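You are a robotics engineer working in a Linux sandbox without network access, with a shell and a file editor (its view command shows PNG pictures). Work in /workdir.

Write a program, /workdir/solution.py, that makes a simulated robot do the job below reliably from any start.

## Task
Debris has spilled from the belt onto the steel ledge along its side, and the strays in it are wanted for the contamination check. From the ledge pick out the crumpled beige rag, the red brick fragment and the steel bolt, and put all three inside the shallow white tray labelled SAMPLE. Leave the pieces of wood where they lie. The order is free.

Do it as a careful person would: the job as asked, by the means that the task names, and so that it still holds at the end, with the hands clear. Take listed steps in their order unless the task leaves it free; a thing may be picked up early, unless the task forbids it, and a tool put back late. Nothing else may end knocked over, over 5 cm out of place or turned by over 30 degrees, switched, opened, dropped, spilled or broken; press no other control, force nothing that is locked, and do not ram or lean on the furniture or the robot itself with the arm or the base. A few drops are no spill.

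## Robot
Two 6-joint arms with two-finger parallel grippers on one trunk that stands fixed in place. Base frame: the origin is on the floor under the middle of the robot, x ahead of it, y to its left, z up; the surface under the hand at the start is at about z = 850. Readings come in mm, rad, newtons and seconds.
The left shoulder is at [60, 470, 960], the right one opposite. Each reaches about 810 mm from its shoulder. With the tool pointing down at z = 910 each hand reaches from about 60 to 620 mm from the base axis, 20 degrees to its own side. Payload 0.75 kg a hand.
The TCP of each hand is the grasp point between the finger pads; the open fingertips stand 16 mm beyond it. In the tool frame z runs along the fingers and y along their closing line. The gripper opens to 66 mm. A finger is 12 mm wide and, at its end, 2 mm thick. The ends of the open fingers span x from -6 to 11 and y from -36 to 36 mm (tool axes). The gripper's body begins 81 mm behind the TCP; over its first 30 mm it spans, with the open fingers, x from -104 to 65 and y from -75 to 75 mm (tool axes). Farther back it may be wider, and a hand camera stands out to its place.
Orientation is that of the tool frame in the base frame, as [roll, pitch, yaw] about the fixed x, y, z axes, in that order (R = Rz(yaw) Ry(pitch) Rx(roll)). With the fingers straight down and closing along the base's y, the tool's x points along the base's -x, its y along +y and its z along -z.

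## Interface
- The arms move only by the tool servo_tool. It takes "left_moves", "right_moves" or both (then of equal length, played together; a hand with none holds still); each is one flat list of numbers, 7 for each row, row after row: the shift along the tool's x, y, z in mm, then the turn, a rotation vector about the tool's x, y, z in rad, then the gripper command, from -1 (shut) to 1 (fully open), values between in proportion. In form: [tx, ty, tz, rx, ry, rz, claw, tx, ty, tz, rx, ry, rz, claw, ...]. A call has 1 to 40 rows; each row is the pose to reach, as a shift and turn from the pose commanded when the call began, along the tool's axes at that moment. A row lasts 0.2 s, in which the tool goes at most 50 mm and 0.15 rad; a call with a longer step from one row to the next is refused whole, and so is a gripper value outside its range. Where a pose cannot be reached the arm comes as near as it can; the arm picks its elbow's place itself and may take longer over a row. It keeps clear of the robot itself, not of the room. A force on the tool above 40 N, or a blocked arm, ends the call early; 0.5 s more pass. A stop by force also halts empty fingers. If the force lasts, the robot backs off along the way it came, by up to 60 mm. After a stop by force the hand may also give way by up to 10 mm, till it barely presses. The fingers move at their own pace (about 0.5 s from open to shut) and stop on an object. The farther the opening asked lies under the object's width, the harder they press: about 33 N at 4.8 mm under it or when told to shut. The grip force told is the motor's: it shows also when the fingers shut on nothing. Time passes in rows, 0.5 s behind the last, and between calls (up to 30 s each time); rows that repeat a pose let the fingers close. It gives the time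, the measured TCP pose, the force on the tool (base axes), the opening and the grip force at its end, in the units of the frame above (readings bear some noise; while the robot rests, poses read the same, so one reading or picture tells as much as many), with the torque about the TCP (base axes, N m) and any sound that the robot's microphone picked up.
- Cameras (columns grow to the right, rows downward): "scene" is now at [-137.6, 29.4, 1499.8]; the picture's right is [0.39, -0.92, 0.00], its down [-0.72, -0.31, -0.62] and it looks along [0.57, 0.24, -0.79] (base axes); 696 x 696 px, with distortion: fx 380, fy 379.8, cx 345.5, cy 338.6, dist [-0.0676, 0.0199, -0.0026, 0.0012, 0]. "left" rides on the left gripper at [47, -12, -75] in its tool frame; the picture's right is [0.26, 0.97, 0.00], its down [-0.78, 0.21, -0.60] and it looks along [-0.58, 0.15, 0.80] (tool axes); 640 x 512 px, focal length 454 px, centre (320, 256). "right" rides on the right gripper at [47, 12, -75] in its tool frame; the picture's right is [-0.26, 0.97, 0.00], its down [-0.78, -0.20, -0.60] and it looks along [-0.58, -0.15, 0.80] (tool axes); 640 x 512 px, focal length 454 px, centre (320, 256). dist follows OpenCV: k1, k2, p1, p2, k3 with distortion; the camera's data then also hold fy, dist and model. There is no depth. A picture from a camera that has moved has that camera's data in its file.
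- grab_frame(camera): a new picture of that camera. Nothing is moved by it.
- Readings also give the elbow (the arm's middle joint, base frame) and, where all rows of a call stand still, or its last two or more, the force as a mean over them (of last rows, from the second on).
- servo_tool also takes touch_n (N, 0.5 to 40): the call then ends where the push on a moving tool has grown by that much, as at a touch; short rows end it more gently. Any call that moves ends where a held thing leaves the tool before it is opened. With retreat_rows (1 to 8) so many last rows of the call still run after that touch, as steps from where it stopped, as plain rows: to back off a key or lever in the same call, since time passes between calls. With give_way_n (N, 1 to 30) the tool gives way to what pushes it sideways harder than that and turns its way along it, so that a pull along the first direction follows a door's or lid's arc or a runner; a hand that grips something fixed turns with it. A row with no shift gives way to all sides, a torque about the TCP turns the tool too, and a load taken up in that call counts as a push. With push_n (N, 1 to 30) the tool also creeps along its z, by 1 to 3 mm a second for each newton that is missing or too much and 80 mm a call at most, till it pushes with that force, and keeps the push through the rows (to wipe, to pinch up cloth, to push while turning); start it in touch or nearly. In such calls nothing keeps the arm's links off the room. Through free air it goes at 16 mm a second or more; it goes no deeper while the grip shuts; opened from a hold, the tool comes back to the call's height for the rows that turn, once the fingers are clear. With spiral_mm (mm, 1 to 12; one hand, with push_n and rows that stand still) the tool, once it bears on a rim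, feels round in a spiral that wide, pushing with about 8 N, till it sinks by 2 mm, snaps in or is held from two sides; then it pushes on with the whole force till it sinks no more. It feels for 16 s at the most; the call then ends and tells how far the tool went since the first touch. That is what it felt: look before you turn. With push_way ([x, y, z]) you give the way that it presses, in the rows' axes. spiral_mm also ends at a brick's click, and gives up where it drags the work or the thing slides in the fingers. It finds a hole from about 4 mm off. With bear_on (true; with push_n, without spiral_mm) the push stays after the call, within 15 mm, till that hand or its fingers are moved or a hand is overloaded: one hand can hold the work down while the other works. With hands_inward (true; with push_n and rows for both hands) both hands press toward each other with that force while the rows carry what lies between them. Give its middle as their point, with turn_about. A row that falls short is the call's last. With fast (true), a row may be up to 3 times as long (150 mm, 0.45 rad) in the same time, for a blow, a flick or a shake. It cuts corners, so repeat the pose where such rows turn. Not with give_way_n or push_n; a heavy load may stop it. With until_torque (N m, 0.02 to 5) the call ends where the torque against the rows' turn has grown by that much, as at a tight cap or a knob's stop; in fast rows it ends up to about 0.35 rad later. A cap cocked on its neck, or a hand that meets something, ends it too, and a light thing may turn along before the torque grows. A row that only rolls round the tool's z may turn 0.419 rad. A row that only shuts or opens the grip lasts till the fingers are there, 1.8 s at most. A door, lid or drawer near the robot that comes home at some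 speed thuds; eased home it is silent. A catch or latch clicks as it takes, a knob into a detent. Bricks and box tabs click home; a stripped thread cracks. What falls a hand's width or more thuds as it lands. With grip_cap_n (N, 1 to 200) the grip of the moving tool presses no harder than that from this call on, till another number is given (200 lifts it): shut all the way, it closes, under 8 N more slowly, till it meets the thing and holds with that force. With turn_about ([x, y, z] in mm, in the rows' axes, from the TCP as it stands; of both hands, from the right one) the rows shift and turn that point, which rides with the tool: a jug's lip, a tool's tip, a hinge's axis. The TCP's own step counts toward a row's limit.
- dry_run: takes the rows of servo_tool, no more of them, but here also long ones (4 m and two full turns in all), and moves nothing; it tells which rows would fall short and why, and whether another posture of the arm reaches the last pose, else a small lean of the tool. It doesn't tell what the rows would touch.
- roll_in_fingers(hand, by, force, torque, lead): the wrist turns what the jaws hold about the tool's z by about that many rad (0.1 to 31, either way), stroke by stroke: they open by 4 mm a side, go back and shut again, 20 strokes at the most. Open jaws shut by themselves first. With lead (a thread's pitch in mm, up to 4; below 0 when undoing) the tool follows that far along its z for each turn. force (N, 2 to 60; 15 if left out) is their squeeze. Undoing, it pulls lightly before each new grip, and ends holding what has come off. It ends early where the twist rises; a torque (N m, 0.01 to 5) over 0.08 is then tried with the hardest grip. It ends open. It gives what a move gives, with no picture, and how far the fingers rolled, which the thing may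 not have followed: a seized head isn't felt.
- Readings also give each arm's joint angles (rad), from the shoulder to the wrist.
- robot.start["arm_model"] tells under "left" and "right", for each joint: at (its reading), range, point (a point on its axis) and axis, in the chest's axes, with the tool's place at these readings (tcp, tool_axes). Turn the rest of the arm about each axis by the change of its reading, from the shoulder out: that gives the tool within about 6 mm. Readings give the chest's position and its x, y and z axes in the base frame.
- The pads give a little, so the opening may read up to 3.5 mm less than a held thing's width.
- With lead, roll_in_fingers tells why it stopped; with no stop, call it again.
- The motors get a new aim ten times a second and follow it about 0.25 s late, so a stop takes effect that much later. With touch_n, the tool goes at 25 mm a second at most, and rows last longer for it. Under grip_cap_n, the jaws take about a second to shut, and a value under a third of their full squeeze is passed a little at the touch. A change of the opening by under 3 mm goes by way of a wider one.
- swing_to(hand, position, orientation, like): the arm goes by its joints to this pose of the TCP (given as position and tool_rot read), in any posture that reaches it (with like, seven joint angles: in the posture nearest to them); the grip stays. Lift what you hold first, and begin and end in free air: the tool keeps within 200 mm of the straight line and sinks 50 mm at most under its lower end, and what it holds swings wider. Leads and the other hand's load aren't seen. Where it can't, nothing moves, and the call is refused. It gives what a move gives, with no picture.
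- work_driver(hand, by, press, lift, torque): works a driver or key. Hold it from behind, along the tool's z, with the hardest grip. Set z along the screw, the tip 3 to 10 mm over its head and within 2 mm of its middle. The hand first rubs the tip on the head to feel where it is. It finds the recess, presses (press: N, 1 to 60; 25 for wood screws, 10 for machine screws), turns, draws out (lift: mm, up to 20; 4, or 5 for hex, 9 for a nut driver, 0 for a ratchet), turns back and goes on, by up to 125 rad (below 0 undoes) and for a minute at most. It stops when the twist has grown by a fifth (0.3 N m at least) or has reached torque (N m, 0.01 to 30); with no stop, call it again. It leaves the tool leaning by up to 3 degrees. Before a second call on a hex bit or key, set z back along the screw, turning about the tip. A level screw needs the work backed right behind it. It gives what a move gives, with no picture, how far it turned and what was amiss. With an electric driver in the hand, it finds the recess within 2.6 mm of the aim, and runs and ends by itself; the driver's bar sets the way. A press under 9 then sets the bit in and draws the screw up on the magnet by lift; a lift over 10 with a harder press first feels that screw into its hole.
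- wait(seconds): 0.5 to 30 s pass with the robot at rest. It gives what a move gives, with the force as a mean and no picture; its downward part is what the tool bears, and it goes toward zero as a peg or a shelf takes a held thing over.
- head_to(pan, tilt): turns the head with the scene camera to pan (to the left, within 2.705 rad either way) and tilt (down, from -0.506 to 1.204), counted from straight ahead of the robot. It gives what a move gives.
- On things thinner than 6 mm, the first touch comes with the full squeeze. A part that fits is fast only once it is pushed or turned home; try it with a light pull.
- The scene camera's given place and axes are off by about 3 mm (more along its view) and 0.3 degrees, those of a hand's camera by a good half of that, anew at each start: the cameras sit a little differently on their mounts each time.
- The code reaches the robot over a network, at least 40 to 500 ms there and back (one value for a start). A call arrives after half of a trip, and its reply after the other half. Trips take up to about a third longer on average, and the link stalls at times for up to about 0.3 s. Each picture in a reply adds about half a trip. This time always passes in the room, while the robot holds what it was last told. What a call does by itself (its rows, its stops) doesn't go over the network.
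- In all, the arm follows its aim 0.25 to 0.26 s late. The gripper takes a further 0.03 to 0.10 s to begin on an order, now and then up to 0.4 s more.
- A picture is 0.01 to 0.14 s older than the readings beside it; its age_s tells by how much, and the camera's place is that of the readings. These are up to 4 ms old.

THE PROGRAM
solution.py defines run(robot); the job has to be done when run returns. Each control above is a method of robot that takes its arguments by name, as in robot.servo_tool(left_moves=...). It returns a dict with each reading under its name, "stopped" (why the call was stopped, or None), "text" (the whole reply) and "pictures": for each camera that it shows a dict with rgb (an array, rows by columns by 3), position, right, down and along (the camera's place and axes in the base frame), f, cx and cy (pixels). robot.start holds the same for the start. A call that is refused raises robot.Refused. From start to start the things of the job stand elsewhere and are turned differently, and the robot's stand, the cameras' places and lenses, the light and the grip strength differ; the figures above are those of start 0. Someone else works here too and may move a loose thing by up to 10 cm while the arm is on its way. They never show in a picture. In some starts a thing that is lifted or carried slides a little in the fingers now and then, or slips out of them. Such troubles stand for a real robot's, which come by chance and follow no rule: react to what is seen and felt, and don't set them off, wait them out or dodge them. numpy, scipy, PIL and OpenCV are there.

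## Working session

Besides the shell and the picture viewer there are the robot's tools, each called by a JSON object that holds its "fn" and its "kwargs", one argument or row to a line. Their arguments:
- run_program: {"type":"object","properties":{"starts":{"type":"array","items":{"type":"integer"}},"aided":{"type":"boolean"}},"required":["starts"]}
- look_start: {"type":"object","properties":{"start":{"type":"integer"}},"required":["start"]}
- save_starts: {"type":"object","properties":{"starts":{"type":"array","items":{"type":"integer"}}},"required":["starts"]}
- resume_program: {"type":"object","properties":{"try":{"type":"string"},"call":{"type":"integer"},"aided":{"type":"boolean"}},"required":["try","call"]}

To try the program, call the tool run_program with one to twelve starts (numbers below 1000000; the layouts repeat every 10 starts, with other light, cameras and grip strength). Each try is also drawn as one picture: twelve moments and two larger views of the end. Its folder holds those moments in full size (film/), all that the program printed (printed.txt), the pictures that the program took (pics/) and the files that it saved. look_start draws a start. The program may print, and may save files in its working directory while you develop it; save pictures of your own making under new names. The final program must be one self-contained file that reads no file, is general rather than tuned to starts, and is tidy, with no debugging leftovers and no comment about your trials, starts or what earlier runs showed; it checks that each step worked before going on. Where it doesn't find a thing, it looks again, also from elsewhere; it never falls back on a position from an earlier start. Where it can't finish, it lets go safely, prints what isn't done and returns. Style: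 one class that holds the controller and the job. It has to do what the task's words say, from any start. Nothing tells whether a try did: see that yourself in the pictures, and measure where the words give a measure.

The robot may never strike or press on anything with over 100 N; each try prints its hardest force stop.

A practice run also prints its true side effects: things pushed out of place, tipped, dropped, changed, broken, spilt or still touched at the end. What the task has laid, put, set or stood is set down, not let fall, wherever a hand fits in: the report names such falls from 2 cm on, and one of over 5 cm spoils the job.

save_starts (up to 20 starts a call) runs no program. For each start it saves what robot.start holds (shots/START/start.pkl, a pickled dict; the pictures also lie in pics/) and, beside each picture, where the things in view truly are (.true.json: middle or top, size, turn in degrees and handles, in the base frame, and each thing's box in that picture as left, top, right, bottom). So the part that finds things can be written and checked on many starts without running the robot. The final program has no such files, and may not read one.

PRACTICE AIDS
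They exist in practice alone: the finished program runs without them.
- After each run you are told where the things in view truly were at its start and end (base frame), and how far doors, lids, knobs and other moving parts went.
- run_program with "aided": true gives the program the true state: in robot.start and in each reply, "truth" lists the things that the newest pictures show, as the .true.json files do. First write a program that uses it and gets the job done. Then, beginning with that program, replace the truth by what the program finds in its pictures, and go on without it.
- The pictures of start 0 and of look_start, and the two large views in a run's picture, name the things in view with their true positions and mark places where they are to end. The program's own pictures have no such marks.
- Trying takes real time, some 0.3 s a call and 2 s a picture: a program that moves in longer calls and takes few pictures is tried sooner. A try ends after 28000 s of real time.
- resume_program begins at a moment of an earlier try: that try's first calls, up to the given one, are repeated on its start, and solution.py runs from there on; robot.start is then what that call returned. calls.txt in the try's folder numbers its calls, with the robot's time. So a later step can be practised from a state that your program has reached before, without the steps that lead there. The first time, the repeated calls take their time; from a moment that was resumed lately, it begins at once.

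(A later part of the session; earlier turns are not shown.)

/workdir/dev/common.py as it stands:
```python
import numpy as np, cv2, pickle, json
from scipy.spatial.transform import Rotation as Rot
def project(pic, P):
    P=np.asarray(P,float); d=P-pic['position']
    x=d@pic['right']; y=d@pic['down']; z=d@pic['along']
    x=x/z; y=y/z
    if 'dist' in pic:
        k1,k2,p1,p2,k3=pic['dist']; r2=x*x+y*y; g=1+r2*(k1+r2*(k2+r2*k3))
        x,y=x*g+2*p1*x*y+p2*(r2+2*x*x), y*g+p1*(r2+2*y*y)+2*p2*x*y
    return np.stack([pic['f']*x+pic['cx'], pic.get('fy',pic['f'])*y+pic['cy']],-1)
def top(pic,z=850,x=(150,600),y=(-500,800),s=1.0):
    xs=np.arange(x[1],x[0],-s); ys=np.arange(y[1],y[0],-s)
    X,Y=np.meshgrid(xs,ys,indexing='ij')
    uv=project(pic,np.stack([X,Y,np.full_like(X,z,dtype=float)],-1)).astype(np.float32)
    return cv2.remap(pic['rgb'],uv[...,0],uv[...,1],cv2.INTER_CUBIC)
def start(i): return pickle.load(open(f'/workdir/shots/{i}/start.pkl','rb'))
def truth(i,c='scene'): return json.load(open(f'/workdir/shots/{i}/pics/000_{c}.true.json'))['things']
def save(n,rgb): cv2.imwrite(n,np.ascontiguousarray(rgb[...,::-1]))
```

View /tmp/a.png

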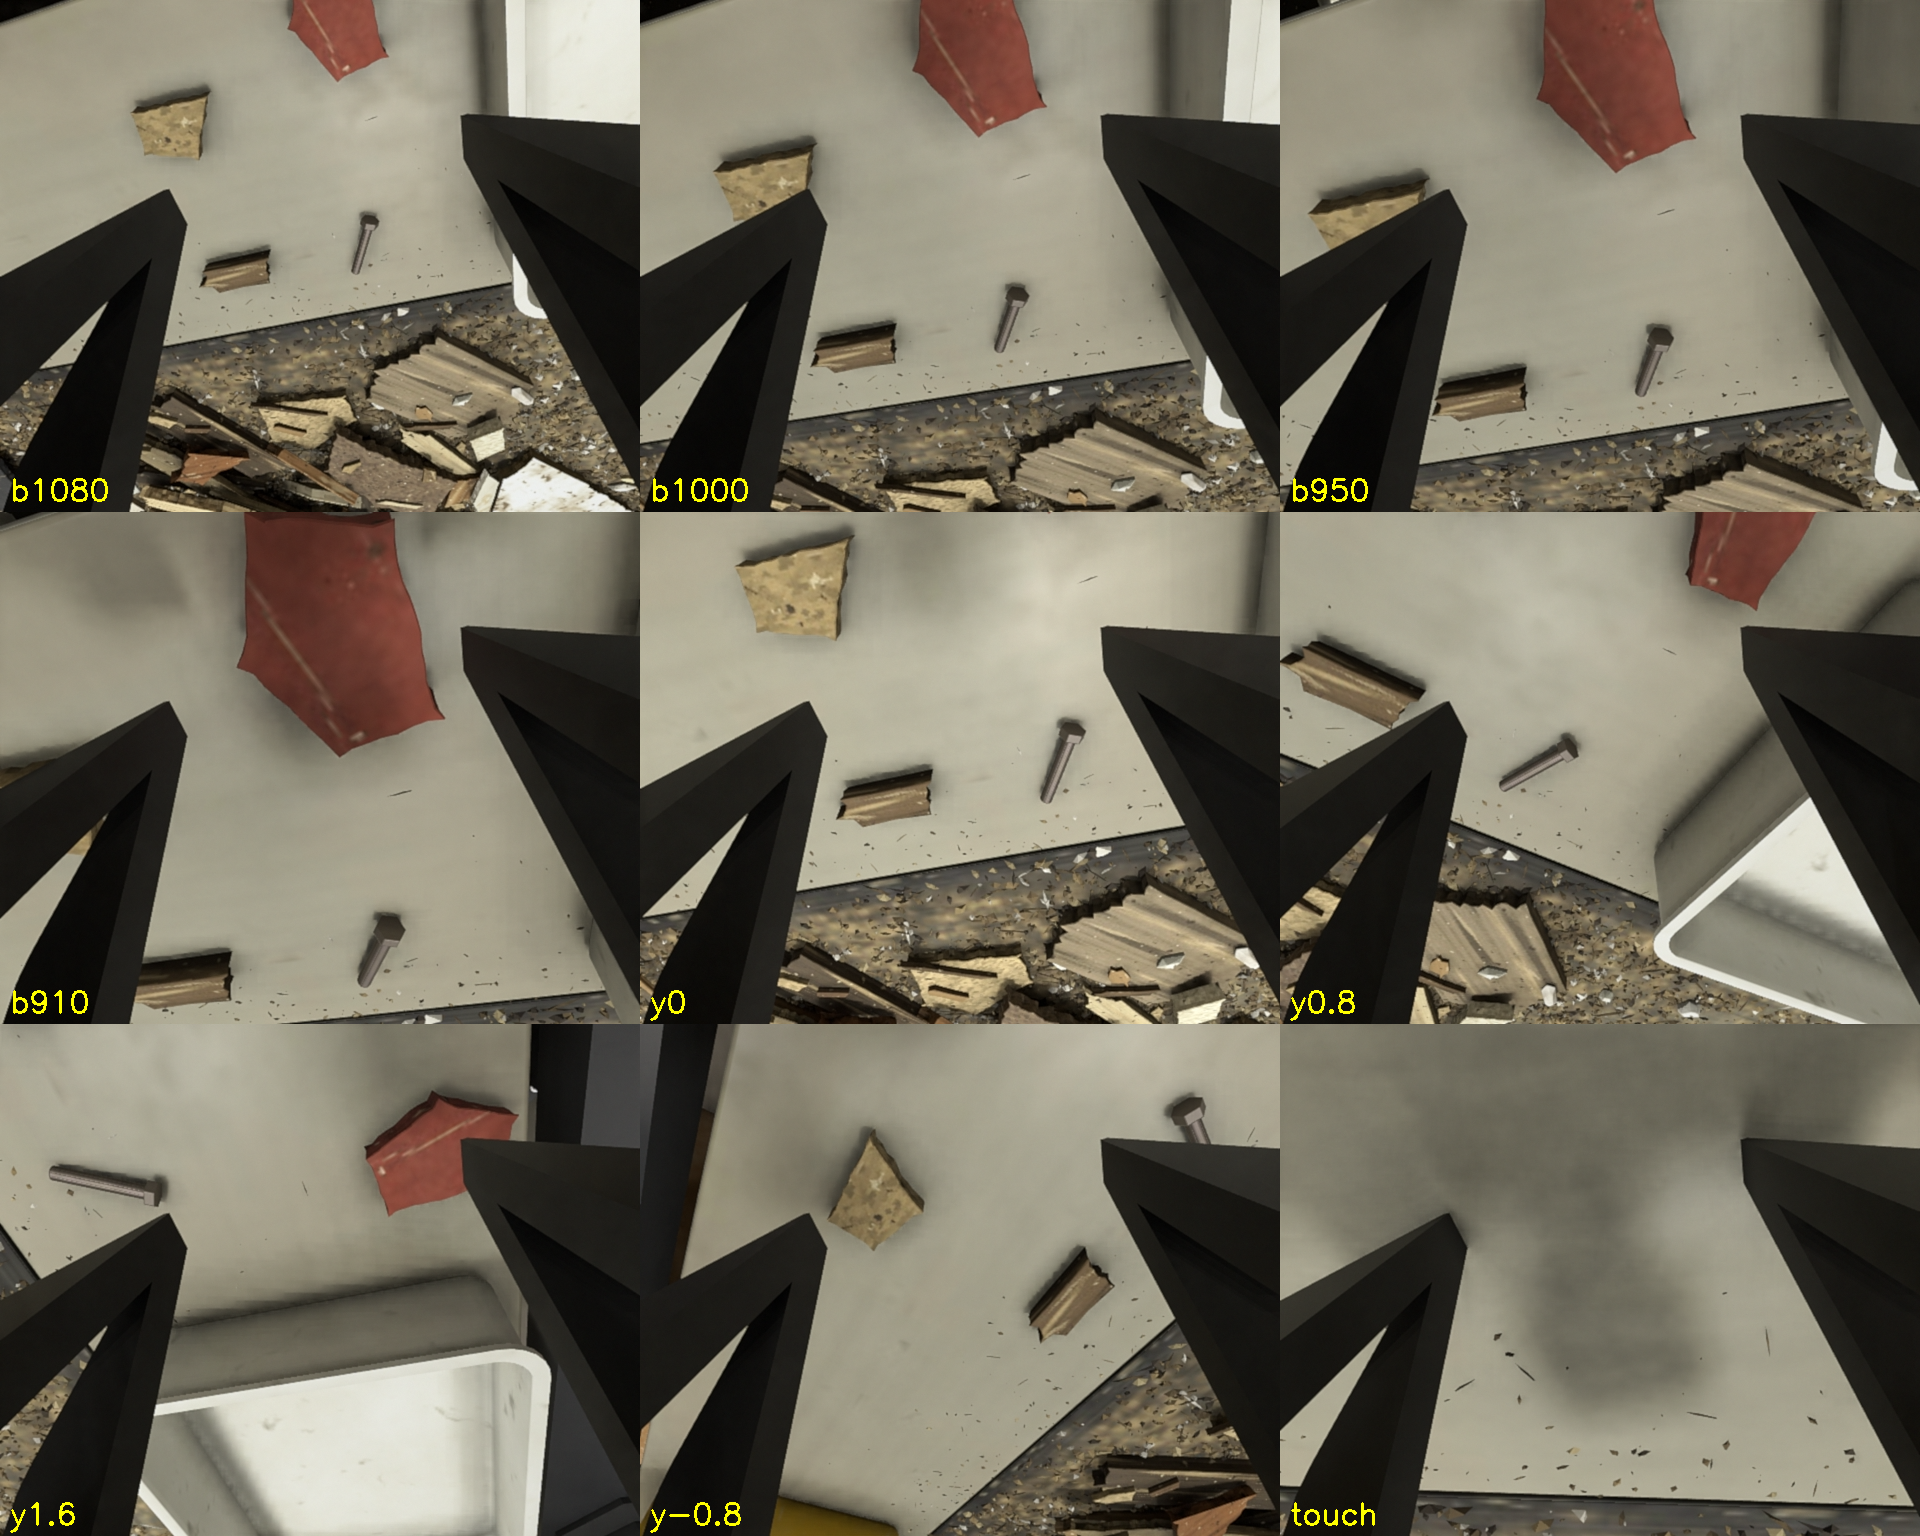

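View /tmp/b.png

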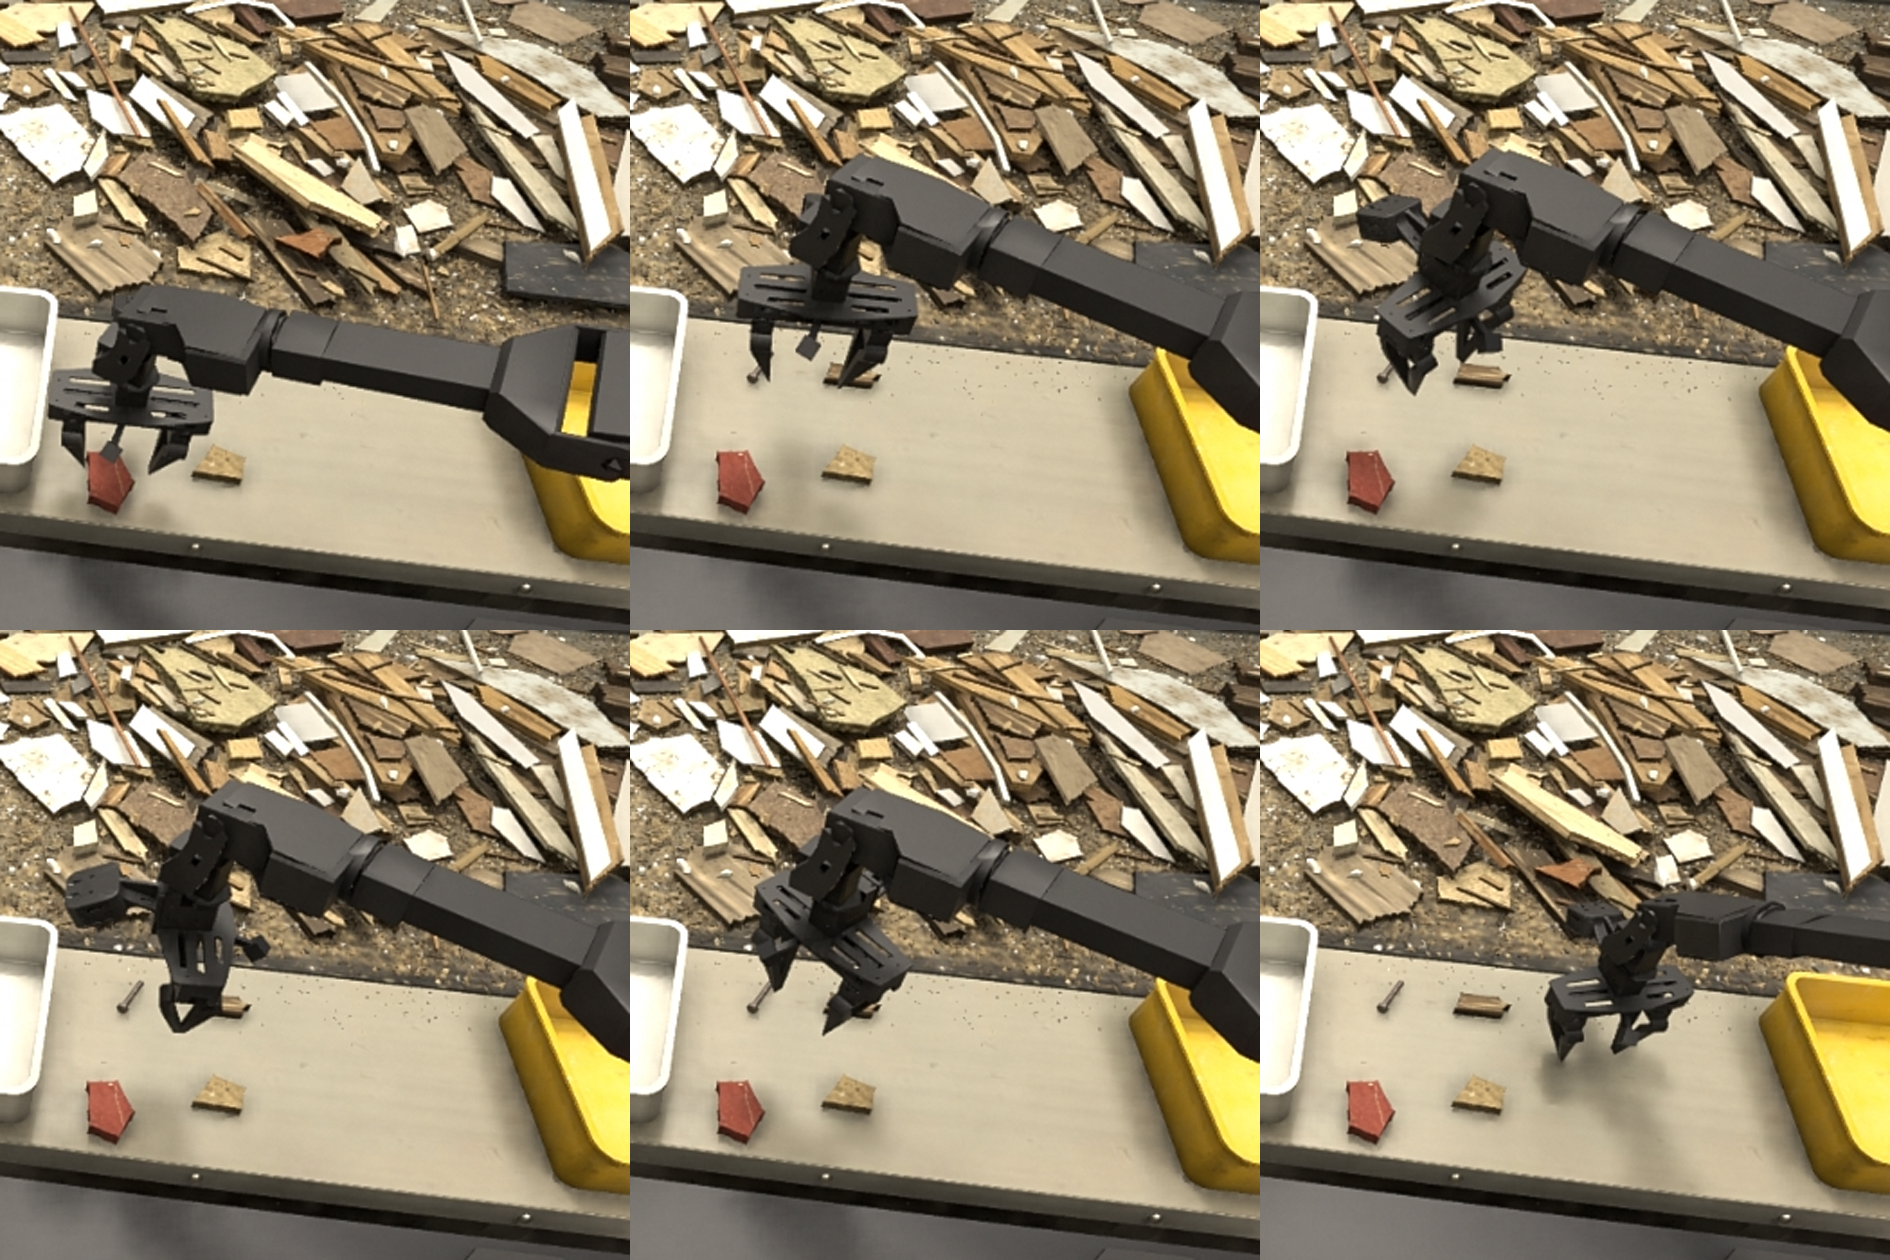

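```bash
cd /workdir/dev; python3 -c "
from common import *
L=pickle.load(open('../runs/002_start0/log.pkl','rb'))
print(L[1][2]['truth'][:3])
ims=[]
def top2(p):
    im=top(p,z=857,x=(180,580),y=(-300,100))
    return im
for tag,c,x,st in L:
    if (c=='right' and tag!='touch') or tag=='s0':
        p=x['pictures'][c]; im=top2(p)
        for t in L[0][2]['truth']:
            P=t['centre']; cv2.circle(im,(int(100-P[1]),int(580-P[0])),2,(0,255,0),-1)
        cv2.putText(im,tag,(10,390),0,1,(255,255,0),2); ims.append(im)
save('/tmp/a.png',np.vstack([np.hstack(ims[i:i+3]) for i in (0,3,6)]))
"
```

```text
[{'name': 'brick fragment', 'centre': [257.0, -50.0, 859.0], 'size': [73.0, 53.0, 19.0], 'yaw': 12.0, 'tilt': 0, 'foot_top_z': [850.0, 869.0]}, {'name': 'sample tray', 'centre': [350.0, 200.0, 887.0], 'size': [330.0, 240.0, 75.0], 'yaw': -90.0, 'tilt': 0, 'foot_top_z': [850.0, 925.0]}, {'name': 'steel bolt', 'centre': [432.0, -69.0, 856.0], 'size': [56.0, 13.0, 15.0], 'yaw': 156.0, 'tilt': 30, 'foot_top_z': [846.0, 867.0]}]
```

View /tmp/a.png

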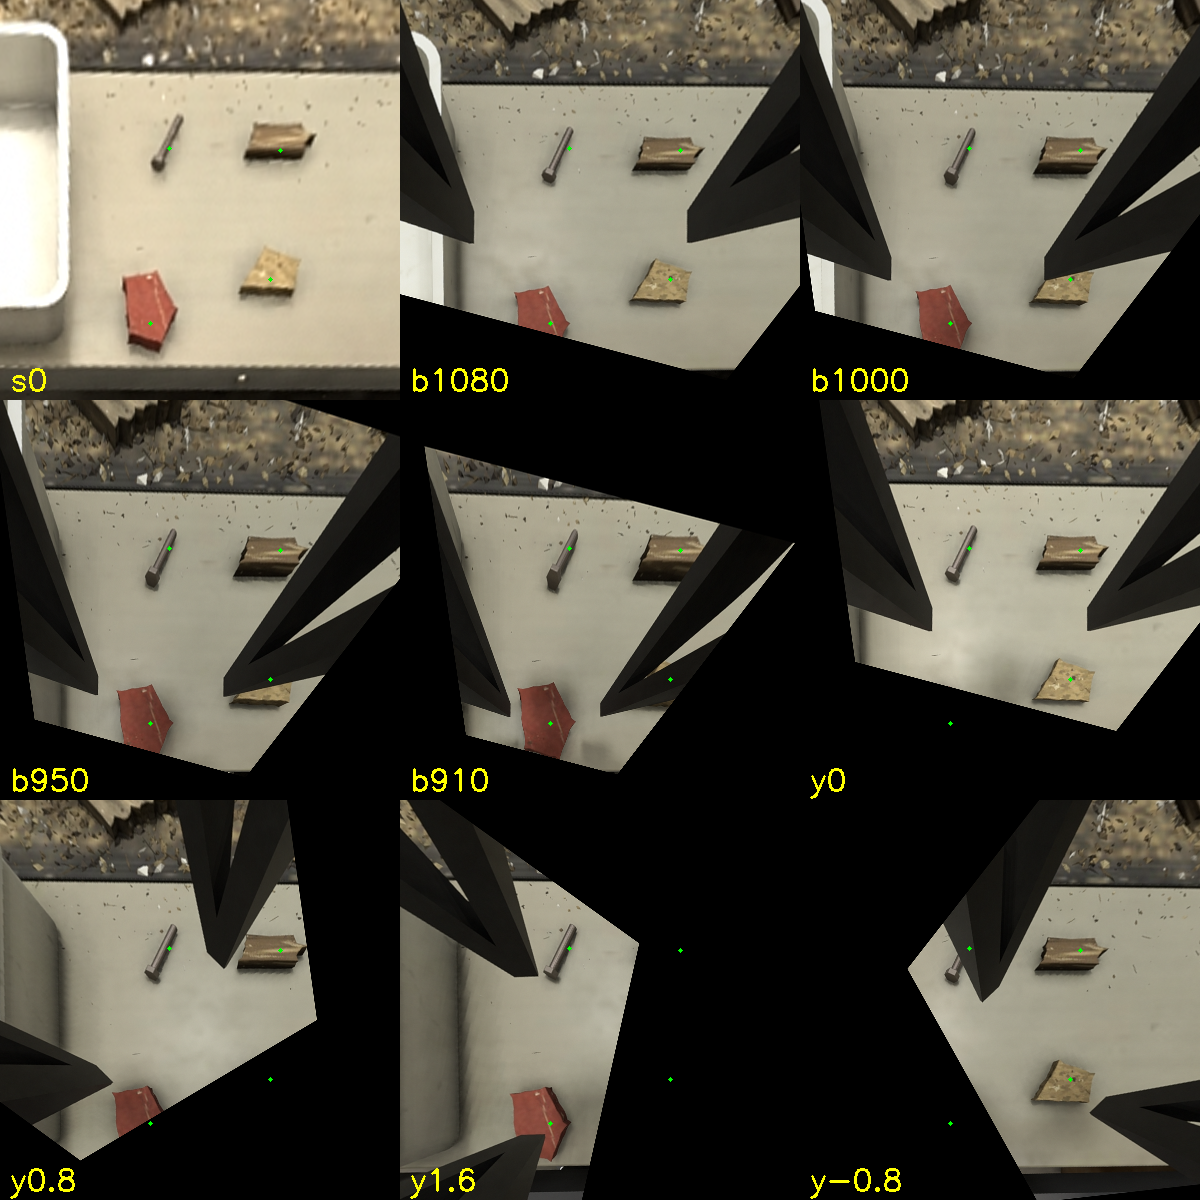

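```bash
cd /workdir/dev; cat > pnp0.py <<'EOF'
from common import *
from scipy.optimize import least_squares
def moved(p,x):
    R=Rot.from_rotvec(x[3:]).as_matrix(); q=dict(p)
    q['position']=p['position']+x[:3]
    for k in ('right','down','along'): q[k]=R@p[k]
    return q
for i in range(20):
  s=start(i)
  for c in ('scene','left','right'):
    p=s['pictures'][c]; H,W=p['rgb'].shape[:2]
    T=[t for t in truth(i,c) if 'box' in t and 'size' in t and t['box'][0]>1 and t['box'][1]>1 and t['box'][2]<W-2 and t['box'][3]<H-2 and 'tray' not in t['name']]
    if len(T)<3: continue
    P=np.array([t['centre'] for t in T]); B=np.array([t['box'] for t in T]); U=(B[:,:2]+B[:,2:])/2
    f=lambda x: np.r_[(project(moved(p,x),P)-U).ravel()/2, x[:3]/(3 if c=='scene' else 6)]
    r=least_squares(f,np.zeros(6),loss='soft_l1',x_scale=[1,1,1,.01,.01,.01])
    print(i,c,len(T),np.round(r.x[:3],1),np.round(np.degrees(r.x[3:]),1),'res',np.round(np.median(abs(r.fun[:-3]))*2,1), 'raw',np.round(np.median(project(p,P)-U,0),1))
EOF
python3 pnp0.py
```

```text
0 scene 13 [-1.   0.1  0.4] [-0.2  0.2 -0.1] res 0.5 raw [0.9 1.9]
0 left 4 [-0.2 -0.4 -0.4] [ 1.8 -3.3 -4.9] res 0.4 raw [-21.   27.8]
0 right 3 [-0.8 -0.6  0.7] [-1.2  0.7  0.1] res 0.4 raw [-7.9 -6.3]
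1 scene 13 [ 0.6 -0.1 -0.5] [-0.3 -0.6  0. ] res 0.5 raw [ 2.7 -3.4]
1 left 4 [-0.8 -0.4  0.1] [-5.  -0.8  2.3] res 0.7 raw [-17.2  -8.1]
1 right 7 [-4.9 -6.5 -6.9] [2.9 1.1 1.6] res 1.8 raw [ 15.5 -20.2]
2 scene 11 [ 0.6  0.3 -0.7] [-0.2 -0.   0.2] res 0.4 raw [-0.3 -0. ]
2 left 4 [-2.   0.8  2.2] [ 0.4 -1.4  0.4] res 0.3 raw [ 3.6 12.4]
2 right 3 [ 1.2 -0.4 -1.2] [-3.9 -1.9  1. ] res 0.2 raw [-15.7  15.9]
3 scene 9 [ 0.  -0.  -0.3] [ 0.  -0.   0.1] res 0.4 raw [-0.6 -0.5]
3 left 3 [-3.6 -0.5  3.1] [-0.4 -4.8 -0.4] res 0.4 raw [-9.4 36.8]
3 right 3 [ 1.1 -0.3 -1.1] [-1.   1.7  2.8] res 0.3 raw [  7.  -17.3]
4 scene 11 [ 0.6  0.3 -1. ] [ 0.2 -0.2  0.1] res 0.6 raw [-1.1 -1. ]
4 left 4 [-4.6  1.3  4.8] [-3.4 -0.9 -4.2] res 0.5 raw [-41.8   0.4]
4 right 3 [ 1.1 -0.2 -1. ] [ 1.3 -0.   2. ] res 0.2 raw [18.7 -3. ]
5 scene 13 [ 0.6  0.3 -0.5] [-0.2 -0.4 -0.2] res 0.4 raw [ 2.2 -1.6]
5 left 6 [-1.2 -1.2  2.1] [ 0.1 -0.8  1.5] res 0.6 raw [6.5 6.8]
6 scene 10 [-0.4  0.   0.1] [-0.4 -0.4 -0.2] res 0.5 raw [ 4.1 -1.9]
6 left 3 [-4.4 -0.7  4.4] [-2.5 -2.1  5.3] res 0.5 raw [15.  10.3]
6 right 3 [-1.2 -0.7  0.7] [-7.  -1.   3.5] res 1.2 raw [-20.5  -1.7]
7 scene 13 [ 0.2 -0.6  0.1] [-0.2 -0.2 -0.1] res 0.6 raw [ 1.8 -0.6]
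7 left 6 [-0.4 19.  -8.5] [-7.9 -1.   1.3] res 2.3 raw [-19.2 -10.4]
8 scene 12 [ 0.2  0.6 -0.6] [-0.1  0.   0. ] res 0.5 raw [0.  0.3]
8 left 6 [-0.1  1.3 -0.6] [-2.  -0.8  0.7] res 0.5 raw [-7.9  1.2]
8 right 5 [-1.4  0.8 -5.1] [ 0.1 -1.1 -0.1] res 2.5 raw [3.6 3.7]
9 scene 10 [-0.7  0.   0.5] [-0.6 -0.2 -0.1] res 0.3 raw [ 4.4 -0.5]
9 left 4 [-4.4  0.9  3.6] [-0.6  0.9  0.5] res 1.0 raw [ 2.9 -7.7]
9 right 3 [ 1.3 -0.5 -1.2] [-3.3 -0.9  5. ] res 0.3 raw [10.5  2.9]
10 scene 10 [-0.2 -0.   0.3] [ 0.1 -0.1  0.3] res 0.4 raw [-1.8 -1.5]
10 left 4 [-0.9 -0.4  0.9] [-0.2 -3.  -5.2] res 0.6 raw [-38.4  20.1]
10 right 3 [-1.4 -0.6  1. ] [-0.5  0.9 -0.6] res 1.0 raw [-9.3 -6. ]
11 scene 11 [ 0.9  0.3 -1. ] [ 0.1 -0.5 -0.1] res 0.4 raw [ 0.8 -2.8]
11 left 4 [-3.8  1.   4.3] [-5.7 -0.   2.4] res 0.7 raw [-16.2  -9.8]
11 right 6 [-3.9  2.  -4.7] [1.9 1.1 1.2] res 2.1 raw [ 16.3 -18.6]
12 scene 11 [ 0.6 -0.  -0.8] [-0.1 -0.2  0.2] res 0.4 raw [-0.  -0.9]
12 left 3 [ 0.8  0.2 -0.8] [ 0.5 -1.2  0.2] res 0.3 raw [ 2.1 10. ]
12 right 3 [ 1.4 -0.4 -1.5] [-4.  -1.8  1.1] res 0.3 raw [-15.7  15.8]
13 scene 7 [-0.1 -0.  -0.2] [-0.1  0.1  0. ] res 0.5 raw [0.2 0.9]
13 left 3 [-2.8 -0.3  2.5] [-0.2 -4.6 -0.3] res 0.2 raw [-7.4 35.7]
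13 right 9 [ 0.7 -2.5 -6.4] [-2.2  0.6  2.2] res 1.5 raw [-1.6 -3.9]
14 scene 12 [ 0.2 -0.  -0.5] [-0.3  0.5  0.1] res 0.5 raw [-0.3  3.4]
14 left 4 [-5.7  0.7  5.3] [-3.6 -0.7 -4.2] res 0.5 raw [-42.8  -1.7]
14 right 8 [ 0.4  1.  -1. ] [0.1 1.2 1. ] res 1.3 raw [  5.5 -11. ]
15 scene 12 [ 1.5  0.5 -1.4] [-0.1 -0.1  0.1] res 0.5 raw [-0.1 -0.5]
15 left 4 [ 0.3  0.3 -0.6] [-0.4 -1.   0.9] res 0.5 raw [1.2 6.4]
15 right 3 [ 0.9 -0.3 -0.9] [ 1.2  0.4 -0.1] res 0.2 raw [ 5.5 -3.7]
16 scene 11 [ 0.3 -0.2 -0.2] [0.1 0.2 0.1] res 0.2 raw [-1.  1.]
16 left 3 [-2.8 -0.4  2.8] [-2.3 -1.8  5.2] res 0.2 raw [15.8  7.6]
17 scene 11 [ 2.3 -0.1 -1.5] [ 0.1 -0.2 -0.1] res 0.3 raw [ 0.5 -0.7]
17 left 4 [-3.4  1.4  3.2] [-5.5  1.5  2. ] res 0.6 raw [-12.7 -19.6]
17 right 3 [-1.2 -0.6  1.1] [-0.8 -1.5 -1.2] res 0.5 raw [-9.9 14.5]
18 scene 9 [-0.7  1.2  0. ] [ 0.3 -0.1 -0.1] res 0.6 raw [-2.  -0.8]
18 right 3 [ 0.2 -0.1 -0.1] [-1.3 -0.6  1.3] res 0.1 raw [1.2 4.2]
19 scene 8 [-1.1 -0.4  0.7] [-0.1 -0.1  0.1] res 0.6 raw [ 0.1 -0. ]
19 left 4 [-7.5  1.1  5.7] [-0.5  0.8  0.1] res 1.4 raw [ 2.3 -7.8]
19 right 7 [-11.   -7.4 -14.9] [ 0.  -3.4  4.1] res 1.0 raw [22.7 10.1]
```

```bash
cat > /workdir/solution.py <<'EOF'
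import numpy as np, pickle
from scipy.spatial.transform import Rotation as Rot
LOG=[]
def down(yaw,lean=0,way=0):
    return (Rot.from_rotvec(lean*np.array([np.sin(way),-np.cos(way),0]))*Rot.from_euler('xyz',[np.pi,0,np.pi+yaw])).as_matrix()
class C:
    def __init__(s,r):
        s.r=r; s.st=r.start; s.g={'left':1,'right':1}; s.cmd={h:s.pose(h) for h in s.g}
    def pose(s,h):
        return np.array(s.st[h+'_position']),Rot.from_euler('xyz',s.st[h+'_tool_rot']).as_matrix()
    def go(s,h,p,R,step=30,**kw):
        p=np.array(p,float)
        p0,R0=s.cmd[h]; t=R0.T@(p-p0); w=Rot.from_matrix(R0.T@R).as_rotvec()
        n=int(max(1,np.ceil(np.linalg.norm(t)/step),np.ceil(np.linalg.norm(w)/0.12)))
        rows=[]
        for i in range(1,n+1): rows+=list(t*i/n)+list(w*i/n)+[s.g[h]]
        s.st=s.r.servo_tool(**{h+'_moves':[float(v) for v in rows]},**kw)
        s.cmd[h]=(p,R)
        p1,R1=s.pose(h)
        print('go',h,np.round(p),'err',np.round(p1-p,1),np.round(np.degrees(Rot.from_matrix(R1@R.T).as_rotvec()),2),'F',s.st[h+'_contact_force'],s.st['stopped'])
    def snap(s,c,tag):
        x=s.r.grab_frame(camera=c); LOG.append((tag,c,x,{k:v for k,v in s.st.items() if k!='pictures'},s.cmd.get(c))); return x
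def run(robot):
    c=C(robot)
    robot.head_to(pan=0.15,tilt=0.9)
    rng=np.random.default_rng(1)
    c.go('right',[300,-470,1120],down(0))
    c.go('left',[300,470,1120],down(0))
    c.snap('scene','s')
    for h,sg in (('right',-1),('left',1)):
        for k in range(18):
            while True:
                p=np.array([rng.uniform(300,480),sg*rng.uniform(20,450),rng.uniform(1000,1110)])
                if np.hypot(p[0]-60,p[1]-sg*470)<530: break
            way=np.arctan2(p[1]-sg*470,p[0]-60)
            c.go(h,p,down(rng.uniform(-.6,.6),rng.uniform(0,.3)*(k%3==0),way))
            c.snap(h,k)
        c.go(h,[300,sg*470,1120],down(0))
    pickle.dump((LOG,robot.start['arm_model']),open('log.pkl','wb'))
EOF
```

```text
(no output)
```

{"fn": "run_program", "kwargs": {
  "starts": [6,4],
  "aided": true
}}

```text
start 6: the program ran to its end; ended at 102 s after 78 calls; force stops 0; side effects: none; picture: runs/003_start6/film.png
truly, at the start (base frame, mm): brick fragment middle [260.0, -86.0, 859.0], turned -94.0 degrees; sample tray middle [335.0, 206.0, 887.0], turned -81.0 degrees; steel bolt middle [373.0, -181.0, 856.0], turned 6.0 degrees; rag middle [353.0, 498.0, 861.0], its own corners [[345.0, 525.0, 851.0], [293.0, 473.0, 851.0], [259.0, 443.0, 851.0], [485.0, 507.0, 851.0]], 46% lying open; plastic tray middle [355.0, -690.0, 887.0], turned -90.0 degrees; pine splinter middle [608.0, 350.0, 853.0], turned -34.0 degrees; plaster lump middle [624.0, 192.0, 856.0], turned -47.0 degrees; pine splinter middle [607.0, 428.0, 853.0], turned -48.0 degrees; weathered splinter middle [607.0, -371.0, 892.0], turned -127.0 degrees; chipboard sample middle [301.0, -170.0, 857.0], turned -90.0 degrees; pine splinter middle [622.0, -472.0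, 867.0], turned -3.0 degrees; chipboard chip middle [598.0, -338.0, 868.0], turned -130.0 degrees; weathered wood sample middle [430.0, -180.0, 857.0], turned -90.0 degrees
truly, at the end (base frame, mm): brick fragment middle [260.0, -86.0, 859.0], turned -94.0 degrees; sample tray middle [335.0, 206.0, 887.0], turned -81.0 degrees; steel bolt middle [373.0, -181.0, 856.0], turned 6.0 degrees; rag middle [353.0, 498.0, 861.0], its own corners [[345.0, 525.0, 851.0], [293.0, 473.0, 851.0], [259.0, 443.0, 851.0], [485.0, 507.0, 851.0]], 46% lying open; pine sample middle [300.0, 660.0, 857.0], turned -90.0 degrees; plastic tray middle [355.0, -690.0, 887.0], turned -90.0 degrees; weathered splinter middle [607.0, -371.0, 892.0], turned -127.0 degrees; pine splinter middle [622.0, -472.0, 867.0], turned -3.0 degrees; pine splinter middle [607.0, 428.0, 853.0], turned -48.0 degrees; pine splinter middle [612.0, 488.0, 852.0], turned -66.0 degrees; chipboard chip middle [598.0, -338.0, 868.0], turned -130.0 degrees; chipboard sample middle [301.0, -170.0, 857.0], turned -90.0 degrees; pine splinter middle [608.0, 350.0, 853.0], turned -34.0 degrees; weathered wood sample middle [430.0, -180.0, 857.0], turned -90.0 degrees; pine splinter middle [599.0, 657.0, 852.0], turned -90.0 degrees; pine splinter middle [654.0, 530.0, 852.0], turned -38.0 degrees
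ne
go right [ 339. -295. 1089.] err [  0.7 -21.9  -5.8] [-0.76  0.34  2.8 ] F [-11.3, -5.5, -7.0] None
go right [ 387. -405. 1046.] err [  7.8 -16.8   0. ] [-0.04 -0.41  3.22] F [-1.1, 0.4, 4.0] None
go right [ 421. -415. 1091.] err [  9.1 -15.4  -4.8] [-0.13  0.19  2.69] F [-15.6, -0.9, -9.6] None
go right [ 344. -350. 1023.] err [ 10.3 -19.9  -6.5] [-0.75  1.16  2.92] F [13.4, 5.0, 3.8] None
go right [ 357. -317. 1020.] err [  4.7 -20.4  -4.6] [-0.49  0.05  3.15] F [-11.5, -6.3, -7.2] None
go right [ 347. -201. 1012.] err [ -0.3 -22.8  -7.2] [-0.6  -0.11  2.51] F [-10.3, -9.5, -4.0] None
go right [ 300. -470. 1120.] err [ 14.7 -21.4  -9.9] [-0.07  1.32  3.13] F [0.9, 0.8, -9.3] None
go left [ 431.  301. 1047.] err [-4.8  4.   1.7] [-0.44  0.37 -0.03] F [-11.1, 5.5, -5.1] None
go left [ 446.  167. 1060.] err [-1.5  0.   2.2] [-0.15 -0.13  0.56] F [-18.3, 14.6, -10.8] None
go left [ 344.  130. 1008.] err [  3.8  -1.9 -13.1] [1.2  0.9  0.05] F [13.9, -15.9, 2.6] None
go left [ 376.  306. 1050.] err [ 2.4 -2.1 -5.4] [ 0.34  1.05 -0.31] F [13.2, -8.5, 5.5] None
go left [ 431.  177. 1049.] err [-2.3  1.8  1.4] [-0.27 -0.36  0.18] F [-15.5, 12.2, -8.7] None
go left [ 337.  142. 1035.] err [  4.2  -1.6 -11.5] [1.45 1.08 0.14] F [14.7, -16.1, 4.9] None
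go left [ 475.  353. 1087.] err [-2.5 -2.  -6.1] [-0.15  0.85 -0.04] F [-8.4, 2.7, -7.9] None
go left [ 465.  317. 1055.] err [-0.5  1.7  1.2] [-0.73 -0.06  0.57] F [-16.6, 6.8, -8.3] None
go left [ 338.   77. 1056.] err [-0.5  1.9  1.4] [ 0.07 -0.28 -0.09] F [-12.7, 18.6, -9.9] None
go left [ 438.  246. 1016.] err [ 1.1 -1.4 -9.4] [ 0.58  1.4  -0.19] F [16.9, -10.1, 3.9] None
go left [ 353.  384. 1014.] err [ 3.3 -3.8 -5. ] [-0.39  0.6  -0.04] F [13.7, -5.3, 1.6] None
go left [ 371.  120. 1093.] err [-0.3  3.8  1.7] [-0.11 -0.1   0.48] F [-13.7, 16.5, -11.0] None
go left [ 413.  318. 1057.] err [ 0.5 -2.6 -7.2] [0.35 1.14 0.15] F [15.5, -6.3, 6.3] None
go left [ 436.  175. 1071.] err [-0.2  3.3  1.6] [-0.37 -0.29 -0.1 ] F [-17.7, 15.0, -11.3] None
go left [ 475.  143. 1082.] err [-9.5 10.   0.8] [-0.42 -0.48 -1.14] F [-6.5, 6.6, -0.8] None
go left [ 409.  367. 1069.] err [-3.6  6.7 -8.5] [-0.03  1.19 -0.91] F [13.0, -5.7, 5.3] None
go left [ 305.  212. 1041.] err [-10.8  14.5  -1.1] [-0.12 -0.68 -1.04] F [-8.1, 9.5, -6.6] None
go left [ 340.  262. 1043.] err [-7.   8.4 -3. ] [-0.1  -0.34 -1.74] F [2.2, -2.3, 1.3] None
go left [ 300.  470. 1120.] err [ -2.6  10.8 -10.9] [-0.6   1.09 -1.17] F [2.7, -0.1, -7.3] None

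start 4: the program ran to its end; ended at 88 s after 78 calls; force stops 0; side effects: none; picture: runs/003_start4/film.png
truly, at the start (base frame, mm): brick fragment middle [339.0, -120.0, 859.0], turned 45.0 degrees; sample tray middle [343.0, 163.0, 887.0], turned -87.0 degrees; steel bolt middle [370.0, -42.0, 856.0], turned -16.0 degrees; rag middle [353.0, 448.0, 861.0], its own corners [[345.0, 475.0, 851.0], [293.0, 423.0, 851.0], [259.0, 393.0, 851.0], [485.0, 457.0, 851.0]], 46% lying open; pine splinter middle [608.0, 300.0, 853.0], turned -34.0 degrees; pine splinter middle [607.0, 378.0, 853.0], turned -48.0 degrees; chipboard sample middle [301.0, -220.0, 857.0], turned -90.0 degrees; plastic tray middle [355.0, -740.0, 887.0], turned -90.0 degrees; pine sample middle [300.0, 610.0, 857.0], turned -90.0 degrees; pine splinter middle [612.0, 438.0, 852.0], turned -66.0 degrees; weathered wood sample middle [430.0, -230.0, 857.0], turned -90.0 degrees; weathered splinter middle [607.0, -421.0, 892.0], turned -127.0 degrees; plaster lump middle [624.0, 142.0, 856.0], turned -47.0 degrees; chipboard chip middle [598.0, -388.0, 868.0], turned -130.0 degrees; pine splinter middle [622.0, -522.0, 867.0], turned -3.0 degrees
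truly, at the end (base frame, mm): brick fragment middle [339.0, -120.0, 859.0], turned 45.0 degrees; sample tray middle [343.0, 163.0, 887.0], turned -87.0 degrees; steel bolt middle [370.0, -42.0, 856.0], turned -16.0 degrees; rag middle [353.0, 448.0, 861.0], its own corners [[345.0, 475.0, 851.0], [293.0, 423.0, 851.0], [259.0, 393.0, 851.0], [485.0, 457.0, 851.0]], 46% lying open; pine sample middle [300.0, 610.0, 857.0], turned -90.0 degrees; plastic tray middle [355.0, -740.0, 887.0], turned -90.0 degrees; weathered splinter middle [607.0, -421.0, 892.0], turned -127.0 degrees; chipboard sample middle [301.0, -220.0, 857.0], turned -90.0 degrees; weathered wood sample middle [430.0, -230.0, 857.0], turned -90.0 degrees; chipboard chip middle [598.0, -388.0, 868.0], turned -130.0 degrees; pine splinter middle [622.0, -522.0, 867.0], turned -3.0 degrees; pine splinter middle [612.0, 438.0, 852.0], turned -66.0 degrees; pine splinter middle [607.0, 378.0, 853.0], turned -48.0 degrees; pine splinter middle [599.0, 607.0, 852.0], turned -90.0 degrees; pine splinter middle [626.0, -355.0, 868.0], turned -103.0 degrees; pine block middle [667.0, -353.0, 886.0], turned -114.0 degrees
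go right [ 339. -295. 1089.] err [  1.5 -24.4  -5.9] [-0.74  0.21  2.8 ] F [-11.8, -5.6, -7.2] None
go right [ 387. -405. 1046.] err [  9.  -20.4  -3.3] [-0.11  0.1   3.45] F [-8.3, -1.0, -2.4] None
go right [ 421. -415. 1091.] err [  9.6 -16.7  -5.7] [-0.1   0.14  2.81] F [-16.1, -1.1, -11.0] None
go right [ 344. -350. 1023.] err [ 12.9 -23.5  -9.6] [-0.63  0.9   3.1 ] F [15.3, 4.8, 4.7] None
go right [ 357. -317. 1020.] err [  5.5 -23.4  -5. ] [-0.46 -0.24  3.14] F [-12.6, -6.7, -7.2] None
go right [ 347. -201. 1012.] err [  0.4 -26.3  -6. ] [-0.34 -0.24  2.62] F [-11.4, -10.2, -7.1] None
go right [ 300. -470. 1120.] err [ 18.2 -23.5 -11.6] [-0.08  1.6   3.3 ] F [1.2, -0.4, -9.8] None
go left [ 431.  301. 1047.] err [-3.8  1.1 -0.1] [ 0.15  0.2  -0.15] F [-13.7, 6.4, -6.7] None
go left [ 446.  167. 1060.] err [1.7 2.5 0.9] [ 0.02 -0.19  0.56] F [-19.7, 15.0, -12.5] None
go left [ 344.  130. 1008.] err [  3.1   0.1 -11.8] [ 1.54  1.03 -0.18] F [15.2, -16.9, 3.6] None
go left [ 376.  306. 1050.] err [ 1.3 -2.7 -4.6] [ 0.76  0.82 -0.06] F [13.3, -7.8, 6.6] None
go left [ 431.  177. 1049.] err [-2.1  3.3  0.6] [-0.13 -0.27  0.41] F [-16.4, 13.8, -9.6] None
go left [ 337.  142. 1035.] err [  2.6  -2.4 -11. ] [1.34 0.81 0.03] F [14.7, -15.9, 6.2] None
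go left [ 475.  353. 1087.] err [-2.2 -1.  -7.1] [ 0.44  1.23 -0.06] F [-8.1, 1.7, -8.2] None
go left [ 465.  317. 1055.] err [-1.3  1.4  1.4] [-0.42 -0.1   0.34] F [-17.6, 7.0, -9.6] None
go left [ 338.   77. 1056.] err [-2.4  2.5  0.5] [ 0.27 -0.15 -0.2 ] F [-10.8, 16.3, -8.4] None
go left [ 438.  246. 1016.] err [ 1.6 -2.4 -9.8] [0.81 1.34 0.05] F [16.4, -11.0, 4.1] None
go left [ 353.  384. 1014.] err [ 4.  -4.6 -3.7] [-0.28  0.64  0.13] F [14.6, -5.0, 2.3] None
go left [ 371.  120. 1093.] err [-0.7  2.3  1.8] [-0.11 -0.1   0.25] F [-15.2, 17.8, -14.0] None
go left [ 413.  318. 1057.] err [ 3.  -2.8 -8.4] [0.39 1.31 0.09] F [16.5, -7.2, 6.2] None
go left [ 436.  175. 1071.] err [-0.1  2.9  0.3] [ 0.4  -0.29  0.01] F [-18.4, 14.7, -11.9] None
go left [ 475.  143. 1082.] err [-9.8 10.6 -6.4] [ 0.52  0.36 -1.14] F [-8.5, 6.7, -3.5] None
go left [ 409.  367. 1069.] err [ -3.2   8.9 -10.6] [ 0.24  1.03 -1.31] F [15.0, -4.0, 5.7] None
go left [ 305.  212. 1041.] err [-9.6 15.4 -3.2] [ 0.06 -0.81 -1.32] F [-10.2, 10.3, -7.9] None
go left [ 340.  262. 1043.] err [-7.   9.4 -5.5] [ 0.19  0.07 -1.57] F [4.8, -5.0, 2.0] None
go left [ 300.  470. 1120.] err [ -2.8  10.8 -11. ] [-0.48  1.09 -1.23] F [1.6, 0.4, -8.2] None
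```

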